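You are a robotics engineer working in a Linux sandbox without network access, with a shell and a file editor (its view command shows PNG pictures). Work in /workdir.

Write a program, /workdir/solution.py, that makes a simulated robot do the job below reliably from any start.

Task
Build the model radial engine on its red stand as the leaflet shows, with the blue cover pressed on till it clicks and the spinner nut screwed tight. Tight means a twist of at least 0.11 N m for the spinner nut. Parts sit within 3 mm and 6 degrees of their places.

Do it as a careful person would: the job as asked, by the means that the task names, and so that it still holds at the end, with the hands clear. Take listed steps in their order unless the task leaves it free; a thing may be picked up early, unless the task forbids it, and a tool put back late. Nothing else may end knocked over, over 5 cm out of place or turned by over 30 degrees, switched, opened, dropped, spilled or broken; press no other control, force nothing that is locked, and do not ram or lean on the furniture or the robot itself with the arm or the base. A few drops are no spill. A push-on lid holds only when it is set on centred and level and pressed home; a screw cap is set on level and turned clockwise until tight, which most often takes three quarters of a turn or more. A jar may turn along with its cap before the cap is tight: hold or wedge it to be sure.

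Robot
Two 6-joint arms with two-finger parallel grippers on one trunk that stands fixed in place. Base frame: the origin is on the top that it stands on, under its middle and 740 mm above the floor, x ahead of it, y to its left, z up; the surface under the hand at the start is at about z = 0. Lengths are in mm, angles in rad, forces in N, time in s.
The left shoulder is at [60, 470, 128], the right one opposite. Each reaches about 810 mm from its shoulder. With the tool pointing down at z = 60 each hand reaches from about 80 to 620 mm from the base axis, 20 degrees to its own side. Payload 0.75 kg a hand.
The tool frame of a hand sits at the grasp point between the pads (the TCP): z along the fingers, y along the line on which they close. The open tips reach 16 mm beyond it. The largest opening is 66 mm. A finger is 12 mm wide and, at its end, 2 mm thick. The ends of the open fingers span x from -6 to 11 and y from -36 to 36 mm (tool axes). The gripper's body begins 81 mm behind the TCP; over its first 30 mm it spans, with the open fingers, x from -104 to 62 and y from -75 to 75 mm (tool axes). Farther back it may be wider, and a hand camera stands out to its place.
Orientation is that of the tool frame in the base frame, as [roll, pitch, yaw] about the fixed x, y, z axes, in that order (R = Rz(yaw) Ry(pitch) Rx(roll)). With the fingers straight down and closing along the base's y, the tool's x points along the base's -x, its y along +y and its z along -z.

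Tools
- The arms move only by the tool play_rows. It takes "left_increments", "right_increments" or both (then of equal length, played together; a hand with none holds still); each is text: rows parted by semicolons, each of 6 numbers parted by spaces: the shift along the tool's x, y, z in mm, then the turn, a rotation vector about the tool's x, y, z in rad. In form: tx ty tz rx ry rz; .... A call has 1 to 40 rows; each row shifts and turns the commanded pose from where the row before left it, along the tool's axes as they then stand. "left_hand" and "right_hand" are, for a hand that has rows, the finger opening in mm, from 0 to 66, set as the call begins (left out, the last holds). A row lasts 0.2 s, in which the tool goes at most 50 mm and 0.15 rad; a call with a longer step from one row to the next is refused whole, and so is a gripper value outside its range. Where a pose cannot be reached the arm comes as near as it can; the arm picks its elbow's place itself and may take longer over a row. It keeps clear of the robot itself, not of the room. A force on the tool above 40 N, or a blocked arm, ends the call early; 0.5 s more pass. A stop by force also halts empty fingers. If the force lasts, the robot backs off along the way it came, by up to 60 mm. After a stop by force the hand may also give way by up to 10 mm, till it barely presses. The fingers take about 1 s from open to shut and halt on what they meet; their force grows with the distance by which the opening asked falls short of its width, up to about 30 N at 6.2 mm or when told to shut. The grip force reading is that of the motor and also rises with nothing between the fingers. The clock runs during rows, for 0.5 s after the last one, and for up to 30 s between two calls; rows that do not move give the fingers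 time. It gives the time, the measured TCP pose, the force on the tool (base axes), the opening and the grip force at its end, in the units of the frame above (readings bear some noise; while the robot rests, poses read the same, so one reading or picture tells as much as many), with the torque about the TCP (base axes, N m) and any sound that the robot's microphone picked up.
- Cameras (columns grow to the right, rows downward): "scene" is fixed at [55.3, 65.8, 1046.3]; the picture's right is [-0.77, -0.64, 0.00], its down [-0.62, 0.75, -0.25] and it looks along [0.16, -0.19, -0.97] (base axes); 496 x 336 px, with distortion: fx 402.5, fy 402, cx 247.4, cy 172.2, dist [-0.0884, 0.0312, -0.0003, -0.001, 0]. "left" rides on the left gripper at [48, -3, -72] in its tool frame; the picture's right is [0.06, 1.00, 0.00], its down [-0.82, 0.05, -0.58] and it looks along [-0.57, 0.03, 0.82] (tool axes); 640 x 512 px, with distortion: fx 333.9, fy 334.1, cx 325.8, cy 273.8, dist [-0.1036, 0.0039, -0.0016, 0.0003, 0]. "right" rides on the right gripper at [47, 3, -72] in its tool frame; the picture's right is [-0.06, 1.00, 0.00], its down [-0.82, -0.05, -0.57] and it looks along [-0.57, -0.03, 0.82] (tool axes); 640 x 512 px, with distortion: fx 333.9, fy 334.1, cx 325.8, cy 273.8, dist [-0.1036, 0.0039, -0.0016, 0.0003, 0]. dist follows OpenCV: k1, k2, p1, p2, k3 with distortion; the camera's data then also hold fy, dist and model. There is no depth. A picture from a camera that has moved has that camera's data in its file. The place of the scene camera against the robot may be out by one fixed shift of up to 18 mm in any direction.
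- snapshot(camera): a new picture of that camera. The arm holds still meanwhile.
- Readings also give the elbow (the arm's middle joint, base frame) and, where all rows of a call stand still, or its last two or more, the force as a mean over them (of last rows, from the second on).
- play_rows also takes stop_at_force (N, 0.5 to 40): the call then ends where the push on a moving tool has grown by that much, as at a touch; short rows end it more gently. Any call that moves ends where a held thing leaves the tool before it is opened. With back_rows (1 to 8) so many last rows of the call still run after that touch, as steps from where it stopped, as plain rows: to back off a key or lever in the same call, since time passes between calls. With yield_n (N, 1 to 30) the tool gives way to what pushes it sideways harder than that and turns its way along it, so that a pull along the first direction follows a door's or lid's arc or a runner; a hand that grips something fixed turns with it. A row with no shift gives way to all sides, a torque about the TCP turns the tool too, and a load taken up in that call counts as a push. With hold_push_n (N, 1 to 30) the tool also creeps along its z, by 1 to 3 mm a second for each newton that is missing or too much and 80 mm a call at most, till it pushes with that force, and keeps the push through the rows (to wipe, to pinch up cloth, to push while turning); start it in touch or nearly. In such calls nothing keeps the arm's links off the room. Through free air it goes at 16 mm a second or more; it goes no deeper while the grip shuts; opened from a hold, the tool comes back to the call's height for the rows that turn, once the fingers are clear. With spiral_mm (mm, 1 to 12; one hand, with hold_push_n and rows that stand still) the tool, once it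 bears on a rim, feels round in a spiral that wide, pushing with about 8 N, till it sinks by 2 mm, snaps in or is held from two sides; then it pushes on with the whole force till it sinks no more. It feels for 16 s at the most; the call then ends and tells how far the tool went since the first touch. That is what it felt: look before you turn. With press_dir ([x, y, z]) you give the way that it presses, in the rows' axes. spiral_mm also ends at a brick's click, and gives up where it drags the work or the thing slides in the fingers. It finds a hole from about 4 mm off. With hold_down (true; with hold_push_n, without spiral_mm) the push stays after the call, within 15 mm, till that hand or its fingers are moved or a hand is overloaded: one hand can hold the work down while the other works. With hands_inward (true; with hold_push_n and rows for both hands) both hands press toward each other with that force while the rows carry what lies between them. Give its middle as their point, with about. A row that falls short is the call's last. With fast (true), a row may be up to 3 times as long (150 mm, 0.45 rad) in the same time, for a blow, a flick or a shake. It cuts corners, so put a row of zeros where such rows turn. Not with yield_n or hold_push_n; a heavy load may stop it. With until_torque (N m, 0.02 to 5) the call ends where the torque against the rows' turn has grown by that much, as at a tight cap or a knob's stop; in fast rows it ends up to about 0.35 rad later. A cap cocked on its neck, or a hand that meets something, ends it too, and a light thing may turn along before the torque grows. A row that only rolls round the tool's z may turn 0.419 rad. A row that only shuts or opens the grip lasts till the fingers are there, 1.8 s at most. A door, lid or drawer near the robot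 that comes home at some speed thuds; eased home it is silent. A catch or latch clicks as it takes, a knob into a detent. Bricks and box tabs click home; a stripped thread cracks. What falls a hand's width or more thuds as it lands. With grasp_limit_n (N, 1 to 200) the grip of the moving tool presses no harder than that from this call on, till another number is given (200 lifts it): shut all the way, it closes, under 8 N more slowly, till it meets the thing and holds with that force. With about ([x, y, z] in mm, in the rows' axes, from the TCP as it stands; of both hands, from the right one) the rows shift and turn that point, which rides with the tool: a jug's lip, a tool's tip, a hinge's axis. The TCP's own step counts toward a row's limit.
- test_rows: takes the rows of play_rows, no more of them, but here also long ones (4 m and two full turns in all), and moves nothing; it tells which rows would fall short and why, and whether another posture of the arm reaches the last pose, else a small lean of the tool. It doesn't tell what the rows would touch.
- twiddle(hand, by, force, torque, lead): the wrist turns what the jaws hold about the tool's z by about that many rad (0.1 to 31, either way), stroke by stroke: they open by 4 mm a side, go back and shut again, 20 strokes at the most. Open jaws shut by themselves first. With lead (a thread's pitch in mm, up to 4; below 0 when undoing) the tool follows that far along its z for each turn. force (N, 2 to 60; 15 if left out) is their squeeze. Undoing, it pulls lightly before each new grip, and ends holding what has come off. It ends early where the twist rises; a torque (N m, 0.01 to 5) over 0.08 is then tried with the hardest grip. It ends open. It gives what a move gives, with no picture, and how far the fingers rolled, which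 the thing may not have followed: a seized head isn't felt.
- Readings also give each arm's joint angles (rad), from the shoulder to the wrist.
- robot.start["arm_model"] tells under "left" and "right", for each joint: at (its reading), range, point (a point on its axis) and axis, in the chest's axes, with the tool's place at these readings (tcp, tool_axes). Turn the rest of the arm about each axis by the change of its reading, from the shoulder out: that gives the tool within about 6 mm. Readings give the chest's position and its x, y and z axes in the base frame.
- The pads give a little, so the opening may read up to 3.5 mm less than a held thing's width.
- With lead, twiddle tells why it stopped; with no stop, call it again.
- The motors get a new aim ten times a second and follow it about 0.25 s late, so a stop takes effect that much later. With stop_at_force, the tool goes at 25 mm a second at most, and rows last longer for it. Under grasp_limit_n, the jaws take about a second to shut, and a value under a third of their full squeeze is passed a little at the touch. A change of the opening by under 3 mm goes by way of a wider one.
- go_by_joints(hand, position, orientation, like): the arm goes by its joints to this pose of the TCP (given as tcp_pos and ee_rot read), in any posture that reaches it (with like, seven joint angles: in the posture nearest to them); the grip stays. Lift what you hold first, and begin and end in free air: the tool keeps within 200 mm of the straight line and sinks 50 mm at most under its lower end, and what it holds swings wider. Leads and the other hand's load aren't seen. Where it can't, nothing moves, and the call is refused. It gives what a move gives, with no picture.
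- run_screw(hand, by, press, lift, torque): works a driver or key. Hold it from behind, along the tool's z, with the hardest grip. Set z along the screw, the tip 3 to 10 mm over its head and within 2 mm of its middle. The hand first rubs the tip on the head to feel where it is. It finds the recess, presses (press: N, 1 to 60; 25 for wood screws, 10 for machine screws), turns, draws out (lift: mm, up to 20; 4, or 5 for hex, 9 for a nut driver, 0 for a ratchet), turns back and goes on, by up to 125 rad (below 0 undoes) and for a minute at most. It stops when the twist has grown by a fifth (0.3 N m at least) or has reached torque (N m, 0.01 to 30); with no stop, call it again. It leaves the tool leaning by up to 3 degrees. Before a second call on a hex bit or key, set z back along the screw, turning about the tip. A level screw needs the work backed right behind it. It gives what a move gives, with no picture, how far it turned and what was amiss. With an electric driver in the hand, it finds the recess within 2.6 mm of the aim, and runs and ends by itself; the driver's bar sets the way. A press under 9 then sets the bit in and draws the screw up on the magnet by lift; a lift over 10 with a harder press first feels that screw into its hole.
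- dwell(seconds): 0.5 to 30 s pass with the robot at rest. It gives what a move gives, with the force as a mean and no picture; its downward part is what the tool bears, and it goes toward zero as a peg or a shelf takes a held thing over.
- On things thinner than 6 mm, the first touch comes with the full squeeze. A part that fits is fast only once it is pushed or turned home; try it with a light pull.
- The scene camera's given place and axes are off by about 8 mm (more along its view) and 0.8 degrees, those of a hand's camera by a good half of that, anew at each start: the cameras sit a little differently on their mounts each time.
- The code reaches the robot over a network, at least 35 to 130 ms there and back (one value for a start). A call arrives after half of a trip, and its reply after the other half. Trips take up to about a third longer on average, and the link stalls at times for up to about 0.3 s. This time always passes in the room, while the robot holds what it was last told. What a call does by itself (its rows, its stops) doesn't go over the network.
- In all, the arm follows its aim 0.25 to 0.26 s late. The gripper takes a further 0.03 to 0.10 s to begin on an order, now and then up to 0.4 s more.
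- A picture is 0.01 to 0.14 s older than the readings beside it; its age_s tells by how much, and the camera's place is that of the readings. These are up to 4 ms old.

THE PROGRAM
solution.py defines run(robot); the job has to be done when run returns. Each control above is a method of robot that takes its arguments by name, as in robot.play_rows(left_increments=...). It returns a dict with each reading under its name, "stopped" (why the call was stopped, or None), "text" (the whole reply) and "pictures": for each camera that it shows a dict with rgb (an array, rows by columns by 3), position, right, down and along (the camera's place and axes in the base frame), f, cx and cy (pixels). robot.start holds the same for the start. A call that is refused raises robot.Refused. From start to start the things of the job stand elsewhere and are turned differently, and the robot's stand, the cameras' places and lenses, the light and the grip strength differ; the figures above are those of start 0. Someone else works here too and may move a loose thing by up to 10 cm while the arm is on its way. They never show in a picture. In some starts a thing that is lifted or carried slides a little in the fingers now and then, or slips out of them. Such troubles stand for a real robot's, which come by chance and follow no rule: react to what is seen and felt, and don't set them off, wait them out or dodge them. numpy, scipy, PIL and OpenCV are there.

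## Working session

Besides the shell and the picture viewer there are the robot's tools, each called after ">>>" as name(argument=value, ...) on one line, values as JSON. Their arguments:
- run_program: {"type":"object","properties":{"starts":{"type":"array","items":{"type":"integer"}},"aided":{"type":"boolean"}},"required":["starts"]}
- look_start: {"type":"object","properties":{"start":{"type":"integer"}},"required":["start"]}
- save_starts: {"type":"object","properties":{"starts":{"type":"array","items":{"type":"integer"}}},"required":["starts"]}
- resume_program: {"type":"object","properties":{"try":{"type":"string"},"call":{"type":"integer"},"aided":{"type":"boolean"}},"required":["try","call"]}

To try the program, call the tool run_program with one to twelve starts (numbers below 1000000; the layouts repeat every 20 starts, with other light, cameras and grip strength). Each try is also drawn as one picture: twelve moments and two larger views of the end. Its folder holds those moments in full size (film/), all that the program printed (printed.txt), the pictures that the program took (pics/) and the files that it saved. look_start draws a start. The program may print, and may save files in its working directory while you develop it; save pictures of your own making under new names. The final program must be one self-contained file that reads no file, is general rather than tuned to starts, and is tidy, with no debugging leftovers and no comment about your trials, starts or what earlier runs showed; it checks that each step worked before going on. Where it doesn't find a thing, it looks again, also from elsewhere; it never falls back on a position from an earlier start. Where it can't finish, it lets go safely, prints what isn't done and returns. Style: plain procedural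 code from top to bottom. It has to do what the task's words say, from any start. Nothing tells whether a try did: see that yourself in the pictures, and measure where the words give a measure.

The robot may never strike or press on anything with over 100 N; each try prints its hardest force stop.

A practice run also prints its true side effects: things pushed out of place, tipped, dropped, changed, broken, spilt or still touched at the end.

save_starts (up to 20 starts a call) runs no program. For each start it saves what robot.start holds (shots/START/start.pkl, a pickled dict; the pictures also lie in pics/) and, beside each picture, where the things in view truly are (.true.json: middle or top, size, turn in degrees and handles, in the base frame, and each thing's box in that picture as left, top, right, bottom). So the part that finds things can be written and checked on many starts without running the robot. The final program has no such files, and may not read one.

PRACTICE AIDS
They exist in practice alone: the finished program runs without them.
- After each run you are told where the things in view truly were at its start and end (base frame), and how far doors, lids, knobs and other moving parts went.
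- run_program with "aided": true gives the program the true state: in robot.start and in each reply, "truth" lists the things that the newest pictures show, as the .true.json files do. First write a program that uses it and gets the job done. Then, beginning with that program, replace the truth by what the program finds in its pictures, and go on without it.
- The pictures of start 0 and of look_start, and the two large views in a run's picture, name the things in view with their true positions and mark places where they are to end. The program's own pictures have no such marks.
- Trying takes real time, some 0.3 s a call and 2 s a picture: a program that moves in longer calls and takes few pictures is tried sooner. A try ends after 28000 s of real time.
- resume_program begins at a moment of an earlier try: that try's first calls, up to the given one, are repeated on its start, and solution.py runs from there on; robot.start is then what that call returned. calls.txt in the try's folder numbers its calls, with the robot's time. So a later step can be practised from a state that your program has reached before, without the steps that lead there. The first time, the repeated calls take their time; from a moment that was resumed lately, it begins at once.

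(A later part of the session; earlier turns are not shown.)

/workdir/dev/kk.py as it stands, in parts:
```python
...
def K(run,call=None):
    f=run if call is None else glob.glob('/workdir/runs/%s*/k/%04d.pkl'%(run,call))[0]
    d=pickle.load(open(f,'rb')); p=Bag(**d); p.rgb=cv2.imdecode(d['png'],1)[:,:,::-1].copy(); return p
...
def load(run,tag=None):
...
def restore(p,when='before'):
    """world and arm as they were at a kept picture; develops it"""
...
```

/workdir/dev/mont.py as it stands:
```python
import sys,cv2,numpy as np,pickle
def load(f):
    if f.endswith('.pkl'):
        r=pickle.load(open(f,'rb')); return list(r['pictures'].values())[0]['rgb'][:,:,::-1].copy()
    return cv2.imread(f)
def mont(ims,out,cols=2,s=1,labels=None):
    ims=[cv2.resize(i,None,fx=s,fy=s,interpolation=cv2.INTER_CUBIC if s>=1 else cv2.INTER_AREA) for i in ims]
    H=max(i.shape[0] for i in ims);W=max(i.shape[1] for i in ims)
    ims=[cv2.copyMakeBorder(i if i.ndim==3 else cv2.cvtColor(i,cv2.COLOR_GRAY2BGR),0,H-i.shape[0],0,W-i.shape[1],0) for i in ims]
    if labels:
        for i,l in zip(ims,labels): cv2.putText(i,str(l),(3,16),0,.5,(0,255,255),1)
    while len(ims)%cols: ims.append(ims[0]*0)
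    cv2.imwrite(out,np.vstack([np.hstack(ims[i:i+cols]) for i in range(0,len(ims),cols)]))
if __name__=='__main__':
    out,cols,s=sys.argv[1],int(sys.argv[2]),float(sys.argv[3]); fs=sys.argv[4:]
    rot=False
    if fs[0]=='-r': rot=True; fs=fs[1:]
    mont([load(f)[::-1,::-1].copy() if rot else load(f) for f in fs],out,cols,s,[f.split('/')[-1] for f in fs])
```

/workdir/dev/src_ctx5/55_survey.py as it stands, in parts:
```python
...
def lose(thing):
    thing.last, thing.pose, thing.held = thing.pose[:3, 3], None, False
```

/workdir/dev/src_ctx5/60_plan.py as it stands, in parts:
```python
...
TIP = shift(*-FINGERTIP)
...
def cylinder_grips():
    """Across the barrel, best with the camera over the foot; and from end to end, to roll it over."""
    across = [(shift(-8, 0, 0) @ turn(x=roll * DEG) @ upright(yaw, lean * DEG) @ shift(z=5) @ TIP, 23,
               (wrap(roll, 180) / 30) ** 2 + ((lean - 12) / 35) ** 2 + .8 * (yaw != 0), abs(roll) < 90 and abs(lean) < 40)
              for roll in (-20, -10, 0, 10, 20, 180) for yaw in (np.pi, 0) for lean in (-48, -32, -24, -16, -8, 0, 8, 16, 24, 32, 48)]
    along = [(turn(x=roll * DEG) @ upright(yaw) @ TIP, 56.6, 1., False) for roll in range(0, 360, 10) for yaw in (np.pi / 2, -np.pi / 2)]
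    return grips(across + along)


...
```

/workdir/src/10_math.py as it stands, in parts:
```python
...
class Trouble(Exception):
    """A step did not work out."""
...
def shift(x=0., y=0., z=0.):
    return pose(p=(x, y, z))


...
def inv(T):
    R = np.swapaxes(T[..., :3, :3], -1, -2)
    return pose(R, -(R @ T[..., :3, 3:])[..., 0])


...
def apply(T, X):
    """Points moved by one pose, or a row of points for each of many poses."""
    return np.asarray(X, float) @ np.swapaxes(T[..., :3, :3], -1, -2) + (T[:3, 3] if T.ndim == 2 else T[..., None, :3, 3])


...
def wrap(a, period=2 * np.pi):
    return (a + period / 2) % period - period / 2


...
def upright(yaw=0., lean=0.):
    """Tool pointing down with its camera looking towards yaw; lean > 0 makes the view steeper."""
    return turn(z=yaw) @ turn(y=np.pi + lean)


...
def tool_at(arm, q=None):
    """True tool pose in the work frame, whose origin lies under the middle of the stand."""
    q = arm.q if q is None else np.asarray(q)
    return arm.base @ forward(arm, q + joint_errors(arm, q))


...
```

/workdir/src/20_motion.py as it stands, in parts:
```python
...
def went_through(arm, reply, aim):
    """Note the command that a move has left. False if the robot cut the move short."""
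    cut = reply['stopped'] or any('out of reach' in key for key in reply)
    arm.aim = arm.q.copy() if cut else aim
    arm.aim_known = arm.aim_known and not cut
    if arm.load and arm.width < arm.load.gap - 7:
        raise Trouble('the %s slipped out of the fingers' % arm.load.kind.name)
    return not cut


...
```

```bash
cd /workdir; cat dev/x2.py; head -45 runs/012_start16/dbg.txt | cut -c1-150; tail -25 runs/012_start16/printed.txt | cut -c1-250
```

```text
def pick(arm, G, width, name):
    S.tag = 'pick ' + name
    over(arm, shift(z=32) @ G, width); look(arm); settle(arm, shift(z=32) @ G, .8, 3, 1 * DEG, tries=2)
    glide(arm, G, 5, rest=2); state(arm, T=G)
    set_grip(arm, 0, 5); state(arm, T=G); look(arm); truth(name, G[:3, 3])
    H = tool_at(arm)
    glide(arm, shift(z=30) @ G, 6, rest=2); look(arm); truth(name, G[:3, 3]); state(arm)
    return H
def put(arm, G, above, name, width, force=3, point=(0, 0, 0), drop=True):
    S.tag = 'put ' + name
    A = shift(z=above) @ G
    over(arm, shift(z=10) @ A); look(arm); glide(arm, A, 4, rest=2); settle(arm, A, .4, 1.5, point=point, tries=4); look(arm); state(arm, T=A); truth(name, A[:3, 3])
    for z in ([above - 8, above - 16] if above > 24 else []) + [above * .4, 0]:
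        glide(arm, shift(z=z) @ G, 3, rest=1); state(arm, T=shift(z=z) @ G)
    push(arm, G, (0, 0, -force), point); state(arm, T=G); look(arm); truth(name, G[:3, 3])
    if drop: release(arm, width, name)
def release(arm, width, name):
    G = tool_at(arm)
    push(arm, G, (0, 0, 0)); set_grip(arm, width, 4)
    glide(arm, G @ shift(z=-40), 8, rest=1); look(arm); truth(name, G[:3, 3])
def run(robot):
    set_up(robot)
    L, R = S.arms
    try:
        calibrate(R)
        S.tag = 'dyn'
        T = shift(-130, -60, 130) @ upright(0); goto(R, T); a0 = R.aim.copy(); rng = np.random.default_rng(0)
        for i in range(24):
            play(R, [a0 + rng.uniform(-1, 1, 6) * [.007, .025, .01, .008, .008, .01]]); call('dwell', seconds=.5); call('dwell', seconds=1)
        G0 = shift(0, -56.5, 0) @ turn(x=20 * DEG) @ upright(0) @ shift(-2, 0, -10)
        H = pick(R, shift(28, -196, 23) @ G0, 26, 'exhaust ring')
        put(R, turn(z=-13 * DEG) @ shift(0, 0, 33) @ G0, 45, 'exhaust ring', 18, 1)
        park(R)
        calibrate(L)
        for near, k, yaw in (((-131, 244, 25), 2, np.pi), ((32, 176, 27), 1, 0)):
            look(L); c, a, _ = truth('finned cylinder', np.array(near))
            over(L, shift(*c) @ shift(z=70) @ upright(a * DEG + yaw if k == 2 else a * DEG)); look(L); c, a, _ = truth('finned cylinder', c)
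            G0 = shift(17, 0, -6) @ upright(yaw) @ shift(-3, 0, -14)
            P = shift(c[0], c[1], c[2] - 2) @ turn(z=a * DEG)
            H = pick(L, P @ G0, 44, 'finned cylinder')
            put(L, turn(z=k * 2 * np.pi / 7) @ shift(53.5, 0, 58) @ G0, 23, 'finned cylinder', 32, 3, apply(inv(G0), (-26, 0, -9)))
        park(L)
        G0 = shift(0, 0, 10.5) @ upright(.6) @ shift(-2, 0, -16)
        pick(R, shift(-80, -136, 18) @ G0, 50, 'blue cover')
        G = shift(0, 0, 67) @ G0
        put(R, G, 72, 'blue cover', 40, 4, drop=False)
        for f in (8, 12, 16, 20, 25):
            push(R, G, (0, 0, -f)); state(R, T=G)
            if S.clicks: break
        look(R); truth('blue cover'); release(R, 40, 'blue cover')
        G0 = shift(0, 0, 1) @ upright(.6) @ shift(-2, 0, -16)
        pick(R, shift(-84, -232, 18) @ G0, 60, 'ignition ring')
        put(R, shift(0, 0, 76) @ G0, 63, 'ignition ring', 54, 2)
        c = truth('gear housing') or (np.array([-218, -156, 9.]),)
        pick(R, shift(c[0][0], c[0][1], 0) @ G0, 50, 'gear housing')
        put(R, shift(0, 0, 87) @ G0, 52, 'gear housing', 42, 2)
        G1 = shift(0, 0, 2) @ upright(np.pi / 2) @ shift(-2, 0, -16)
        pick(R, shift(-142, 48, 18) @ G1, 46, 'wooden propeller')
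        put(R, shift(0, 0, 105) @ G1, 34, 'wooden propeller', 36, 2)
        G1 = shift(0, 0, 1) @ upright(np.pi / 2) @ shift(-2, 0, -16)
        pick(R, shift(-150, -128, 18) @ G1, 42, 'hub spacer')
        put(R, shift(0, 0, 117) @ G1, 22, 'hub spacer', 33, 2)
        G1 = shift(0, 0, 1.5) @ upright(0) @ shift(0, 0, -16)
        pick(R, shift(-150, -184, 18) @ G1, 44, 'spinner nut')
        put(R, shift(0, 0, 129) @ G1, 10, 'spinner nut', 33, 2, drop=False)
        for i in range(3):
            r = call('twiddle', hand='right', by=6.3, force=15, torque=.15, lead=1); dbg(r['text'][:900]); state(R); look(R); truth('spinner nut'); truth('wooden propeller')
    finally:
        flush_pics()
[1  522]  q6 2.696 [ -0.1    1.97 149.48] w 24.8 24.1 Fz 1.2 Tz 0.09 lag 8.7 -3.9 wood z113 y-90 hub  z123 y-83 spin z145 y-180 cran z73 y-90 373 -51
[7  532] unsettled [ 0.85 -0.26  1.38] [-0.27  0.53  0.13]
[8  534] shut q6 -2.693 [ -1.04   0.36 143.99] w 25.7 6.6 Fz 8.3 Tz 0.0 lag 21.7 4.3 wood z113 y-90 hub  z123 y-83 spin z145 y-179 cran z73 y-90 373 -
[9  538]  q6 2.699 [ -0.75   0.25 144.35] w 25.4 5.6 Fz -1.6 Tz 0.04 lag 21.9 -3.3 wood z113 y-90 hub  z123 y-83 spin z144 y-116 cran z73 y-90 373 -51
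[15  547] unsettled [1.26 0.39 1.72] [-0.51  0.26  0.15]
[16  550] shut q6 -2.697 [ -1.85  -0.2  144.96] w 25.7 6.4 Fz -0.5 Tz 0.01 lag 37.8 5.5 wood z113 y-90 hub  z123 y-83 spin z144 y-116 cran z73 y-90 37
[17  553]  q6 2.696 [ -0.5    1.03 146.45] w 25.4 5.8 Fz 0.5 Tz 0.01 lag 37.4 -2.4 wood z113 y-90 hub  z123 y-83 spin z143 y-58 cran z73 y-90 373 -51
[23  563] unsettled [ 0.6  -0.83  1.49] [-0.63  0.25 -0.24]
[24  565] shut q6 -2.696 [ -1.06  -0.18 144.66] w 25.7 6.9 Fz 0.4 Tz 0.09 lag 38.0 3.4 wood z113 y-90 hub  z123 y-83 spin z143 y-58 cran z73 y-90 373 
[25  569]  q6 2.697 [ -0.57  -0.39 145.14] w 25.4 6.1 Fz 1.1 Tz 0.07 lag 37.3 -3.7 wood z113 y-90 hub  z123 y-83 spin z143 y2 cran z73 y-90 373 -51
[30  578] shut q6 -2.690 [ -0.38   0.22 144.74] w 25.7 6.5 Fz 4.4 Tz 0.04 lag 21.5 2.7 wood z113 y-90 hub  z123 y-83 spin z143 y2 cran z73 y-90 373 -5
[31  582]  q6 2.710 [ -0.4    0.93 144.65] w 25.4 6.3 Fz 7.4 Tz 0.12 lag 21.0 2.5 wood z113 y-90 hub  z123 y-83 spin z142 y60 cran z73 y-90 373 -51
[35  590] shut q6 -2.692 [ -0.66   0.03 144.21] w 25.7 7.0 Fz 0.2 Tz 0.05 lag 19.2 7.8 wood z113 y-90 hub  z123 y-83 spin z142 y60 cran z73 y-90 373 -
[36  594]  q6 2.703 [ -0.57   0.03 143.6 ] w 25.7 6.1 Fz 0.6 Tz 0.06 lag 19.7 3.0 wood z113 y-90 hub  z123 y-83 spin z141 y114 cran z73 y-90 373 -51
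[41  603] shut q6 -2.684 [ -0.35   0.16 142.59] w 25.7 4.7 Fz 0.3 Tz 0.01 lag 19.4 0.9 wood z113 y-90 hub  z123 y-83 spin z141 y115 cran z73 y-90 373 
[42  607]  q6 2.716 [ -0.76   0.24 141.76] w 25.9 4.9 Fz 1.0 Tz 0.07 lag 19.0 1.5 wood z113 y-90 hub  z123 y-83 spin z140 y168 cran z73 y-90 373 -51
[48  617] shut q6 -2.681 [ -0.72   0.28 141.68] w 24.8 24.0 Fz 4.6 Tz 0.03 lag 36.4 3.3 wood z113 y-90 hub  z123 y-83 spin z140 y168 cran z73 y-90 373
[49  618] pressed q6 -2.681 [ -1.41  -0.34 135.88] w 24.8 24.2 Fz 16.6 Tz 0.03 lag -16.1 2.9 wood z113 y-90 hub  z123 y-83 spin z140 y169 cran z73 y-9
[50  620]  q6 -2.382 [ -1.61  -0.14 135.67] w 24.8 23.9 Fz 1.1 Tz 0.03 lag -13.8 2.0 wood z113 y-90 hub  z123 y-83 spin z140 y152 cran z73 y-90 373 -5
[51  621]  q6 -2.081 [ -1.62   0.17 135.58] w 24.8 23.8 Fz 0.5 Tz 0.03 lag -14.2 3.0 wood z113 y-90 hub  z123 y-83 spin z140 y135 cran z73 y-90 373 -5
[52  622]  q6 -1.783 [ -1.82   0.48 135.7 ] w 24.8 24.0 Fz 6.2 Tz 0.08 lag -14.8 0.5 wood z113 y-90 hub  z123 y-83 spin z140 y118 cran z73 y-90 373 -5
[53  623]  q6 -1.486 [ -1.63   0.78 135.56] w 24.8 24.8 Fz 0.2 Tz 0.05 lag -10.2 -2.6 wood z113 y-90 hub  z123 y-83 spin z140 y101 cran z73 y-90 373 -
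[54  624]  q6 -1.185 [ -1.43   0.98 135.46] w 24.8 23.9 Fz 11.4 Tz 0.12 lag -8.9 -1.2 wood z113 y-90 hub  z123 y-83 spin z140 y83 cran z73 y-90 373 -5
[55  626]  q6 -0.885 [ -0.84   1.2  135.38] w 24.8 24.4 Fz 6.8 Tz 0.07 lag -7.8 -1.5 wood z113 y-90 hub  z123 y-83 spin z140 y66 cran z73 y-90 373 -51
[56  627]  q6 -0.583 [ -0.44   1.1  135.28] w 24.8 24.4 Fz 4.8 Tz 0.11 lag -7.1 0.9 wood z113 y-90 hub  z123 y-83 spin z140 y49 cran z73 y-90 373 -51
[57  628]  q6 -0.281 [ -0.24   0.9  135.11] w 24.8 23.8 Fz 2.8 Tz 0.02 lag -7.9 2.3 wood z113 y-90 hub  z123 y-83 spin z140 y31 cran z73 y-90 373 -51
[58  629]  q6 -0.205 [ -0.14   0.79 135.08] w 24.8 24.3 Fz 1.2 Tz 0.02 lag -7.9 -1.5 wood z113 y-90 hub  z123 y-83 spin z140 y27 cran z73 y-90 373 -51
[59  630]  q6 -0.121 [ -0.15   0.79 134.96] w 24.8 23.8 Fz 1.7 Tz 0.04 lag -6.7 2.4 wood z113 y-90 hub  z123 y-83 spin z140 y22 cran z73 y-90 373 -51
[60  632]  q6 -0.043 [ -0.05   0.69 134.97] w 24.8 24.6 Fz 10.8 Tz 0.08 lag -7.4 0.4 wood z113 y-90 hub  z123 y-83 spin z140 y17 cran z73 y-90 372 -51
[61  633]  q6 0.041 [ -0.04   0.7  134.89] w 24.8 24.7 Fz 14.5 Tz 0.12 lag -5.4 4.5 wood z113 y-90 hub  z123 y-83 spin z140 y13 cran z73 y-90 372 -51
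[62  634]  q6 0.114 [  0.06   0.59 134.88] w 24.8 24.2 Fz 10.9 Tz 0.08 lag -5.7 -1.8 wood z113 y-90 hub  z123 y-83 spin z140 y8 cran z73 y-90 372 -51
[63  635]  q6 0.198 [  0.06   0.49 134.77] w 24.8 23.4 Fz 13.6 Tz 0.08 lag -7.0 1.7 wood z113 y-90 hub  z123 y-83 spin z140 y4 cran z73 y-90 372 -51
[64  636]  q6 0.278 [  0.06   0.39 134.7 ] w 24.8 24.2 Fz 12.4 Tz 0.13 lag -7.4 1.3 wood z113 y-90 hub  z123 y-83 spin z140 y-1 cran z73 y-90 372 -51
[65  637]  q6 0.358 [ -0.13   0.29 134.8 ] w 24.8 23.9 Fz 10.7 Tz 0.07 lag -8.5 1.7 wood z113 y-90 hub  z123 y-83 spin z140 y-5 cran z73 y-90 372 -51
[66  638]  q6 0.438 [ -0.13   0.18 134.78] w 24.8 23.9 Fz 5.2 Tz -0.01 lag -7.4 1.5 wood z113 y-90 hub  z123 y-83 spin z140 y-10 cran z73 y-90 372 -51
[67  640]  q6 0.517 [ -0.03   0.19 134.69] w 24.8 23.9 Fz 12.2 Tz 0.06 lag -7.6 0.5 wood z113 y-90 hub  z123 y-83 spin z140 y-15 cran z73 y-90 372 -51
[68  641]  q6 0.595 [ -0.04   0.08 134.67] w 24.8 24.5 Fz 6.6 Tz 0.03 lag -8.3 -1.0 wood z113 y-90 hub  z123 y-83 spin z140 y-19 cran z73 y-90 372 -51
[69  642]  q6 0.676 [ -0.03  -0.02 134.69] w 24.8 24.4 Fz 6.6 Tz 0.02 lag -7.4 -0.6 wood z113 y-90 hub  z123 y-83 spin z140 y-24 cran z73 y-90 372 -51
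[70  643]  q6 0.756 [ -0.03  -0.12 134.69] w 24.8 24.0 Fz 8.8 Tz 0.04 lag -7.8 -0.7 wood z113 y-90 hub  z123 y-83 spin z139 y-28 cran z73 y-90 372 -51
[71  644]  q6 0.835 [ -0.03  -0.12 134.68] w 24.8 23.8 Fz 6.0 Tz 0.12 lag -6.4 -0.8 wood z113 y-90 hub  z123 y-83 spin z139 y-33 cran z73 y-90 372 -51
[72  646]  q6 0.913 [ -0.03  -0.22 134.58] w 24.8 24.3 Fz 7.0 Tz 0.08 lag -7.3 -2.9 wood z113 y-90 hub  z123 y-83 spin z139 y-37 cran z73 y-90 372 -51
[73  647]  q6 0.997 [ -0.03  -0.33 134.67] w 24.8 23.6 Fz 6.9 Tz 0.05 lag -6.5 0.8 wood z113 y-90 hub  z123 y-83 spin z139 y-42 cran z73 y-90 372 -51
[74  648]  q6 1.076 [ -0.02  -0.42 134.68] w 24.8 24.4 Fz 7.5 Tz 0.03 lag -6.3 -0.1 wood z113 y-90 hub  z123 y-83 spin z139 y-47 cran z73 y-90 372 -51
[75  649]  q6 1.153 [ -0.03  -0.43 134.67] w 24.8 24.1 Fz 5.1 Tz 0.0 lag -6.0 -3.6 wood z113 y-90 hub  z123 y-83 spin z139 y-51 cran z73 y-90 372 -51
[76  650]  q6 1.242 [ -0.12  -0.53 134.66] w 24.8 23.9 Fz 8.9 Tz 0.06 lag -5.8 5.3 wood z113 y-90 hub  z123 y-83 spin z139 y-56 cran z73 y-90 372 -51
```

```bash
cd /workdir; python3 - <<'E'
f='src/20_motion.py'; s=open(f).read()
s=s.replace('''    if arm.load and arm.width < arm.load.gap - 7:
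        raise Trouble('the %s slipped out of the fingers' % arm.load.kind.name)
''','''    if arm.load and (arm.width < arm.load.gap - 7 or 'left the tool' in str(reply['stopped'])):
        thing, arm.load = arm.load, None
        thing.pose = tool_at(arm) @ thing.in_hand
        lose(thing)
        raise Trouble('the %s slipped out of the fingers' % thing.kind.name)
''')
open(f,'w').write(s)

f='src/60_plan.py'; s=open(f).read()
s=s.replace("(wrap(roll, 180) / 30) ** 2 + ((lean - 12) / 35) ** 2 + .8 * (yaw != 0), abs(roll) < 90 and abs(lean) < 40)",
            "(wrap(roll, 180) / 30) ** 2 + ((lean - 12) / 35) ** 2 + .8 * (yaw == 0), abs(roll) < 90 and abs(lean) < 40 and yaw != 0)")
open(f,'w').write(s)
E
grep -n "yaw" src/60_plan.py | head; cat > /tmp/h.py <<'E'
exec(open('/workdir/dev/kk.py').read())
for yaw in (0,np.pi):
    G=shift(-8,0,0)@upright(yaw,0)@shift(z=5)@TIP
    print(yaw, 'camera in part frame', apply(G,(48,0,-72)))
E
./py /tmp/h.py
```

```text
17:def side_grips(gap, heights, yaws=(0,)):
18:    return grips([(shift(z=height + 5 * abs(np.sin(lean))) @ upright(yaw, lean) @ TIP, gap,
19:                   ((lean - .1) / .7) ** 2 + 4 * yaw ** 2 + .15 * (height - heights[0]), abs(lean) < .75)
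20:                  for lean in np.arange(-50, 51, 10) * DEG for height in heights for yaw in yaws])
24:    return grips([(shift(0, -56.5, 5) @ turn(x=roll * DEG) @ upright(yaw, lean * DEG) @ shift(z=6) @ TIP, 10, (lean / 15) ** 2, True)
25:                  for roll in (10, 20, 30) for yaw in (0, np.pi) for lean in (-15, 0, 15)])
30:    across = [(shift(-8, 0, 0) @ turn(x=roll * DEG) @ upright(yaw, lean * DEG) @ shift(z=5) @ TIP, 23,
31:               (wrap(roll, 180) / 30) ** 2 + ((lean - 12) / 35) ** 2 + .8 * (yaw == 0), abs(roll) < 90 and abs(lean) < 40 and yaw != 0)
32:              for roll in (-20, -10, 0, 10, 20, 180) for yaw in (np.pi, 0) for lean in (-48, -32, -24, -16, -8, 0, 8, 16, 24, 32, 48)]
33:    along = [(turn(x=roll * DEG) @ upright(yaw) @ TIP, 56.6, 1., False) for roll in range(0, 360, 10) for yaw in (np.pi / 2, -np.pi / 2)]
0 camera in part frame [-52.9   0.   83. ]
3.141592653589793 camera in part frame [36.9 -0.  83. ]
```

```bash
cd /workdir; cat > /tmp/h.py <<'E'
exec(open('/workdir/dev/kk.py').read())
for c in (97,324):
    p=K('013_start41',c); arm=restore(p,'after'); print(c, apply(inv(arm.load.in_hand),(48,0,-72)))
E
./py /tmp/h.py; grep MOVE runs/013_start41/dbg.txt | cut -c1-150 | head -12
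```

```text
97 [-42.98  -0.95  87.45]
324 [31.45  4.94 89.41]
[31   63] MOVE right exhaust ring (29.1 -195.7 17.2 | -0.0 0.0 -3.8) seat 0.4 grip (-3.1 -58.2 14.8 | 10.0 0.0 180.0)
[58  121] MOVE left finned cylinder (-133.3 318.8 12.0 | -0.0 0.0 -131.3) seat 0.5 grip (-4.9 1.9 10.8 | -10.0 -0.0 0.0)
[85  169] MOVE left finned cylinder (-219.6 208.3 12.0 | -0.0 -0.0 -73.8) seat 0.1 grip (-3.4 0.0 10.5 | 0.0 8.0 0.0)
[111  212] MOVE left finned cylinder (-200.3 143.6 16.1 | 2.8 -10.5 -161.8) seat 0.6 grip (-6.5 -2.0 11.2 | 9.9 -8.1 -1.4)
[140  261] MOVE left finned cylinder (-0.5 195.8 23.0 | -0.0 -0.0 98.3) seat 0.1 grip (-3.4 0.0 10.5 | 0.0 8.0 0.0)
[173  308] MOVE left finned cylinder (-11.2 51.6 59.1 | -6.0 -0.6 103.2) seat 0.1 grip (-3.4 0.0 10.5 | 0.0 8.0 0.0)
[213  356] MOVE left finned cylinder (89.5 153.1 23.0 | -0.0 -0.0 -70.7) seat 0.5 grip (-4.9 -1.9 10.8 | 10.0 -0.0 -0.0)
[252  412] MOVE left finned cylinder (-1.2 127.3 23.0 | 0.0 0.0 165.3) seat 0.2 grip (-2.0 0.0 9.7 | 0.0 16.0 0.0)
[303  480] MOVE left finned cylinder (99.6 302.7 12.0 | 0.0 -0.0 -40.4) seat 0.9 grip (-11.1 0.0 11.0 | 0.0 0.0 180.0)
[329  528] MOVE right blue cover (-80.0 -136.2 18.0 | 0.0 0.0 -4.0) seat 1.4 grip (8.4 0.0 26.7 | 0.0 20.0 0.0)
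[371  595] MOVE right ignition ring (-83.9 -232.3 17.5 | -0.0 0.0 -3.6) seat 1.0 grip (8.4 0.0 18.7 | 0.0 20.0 0.0)
```

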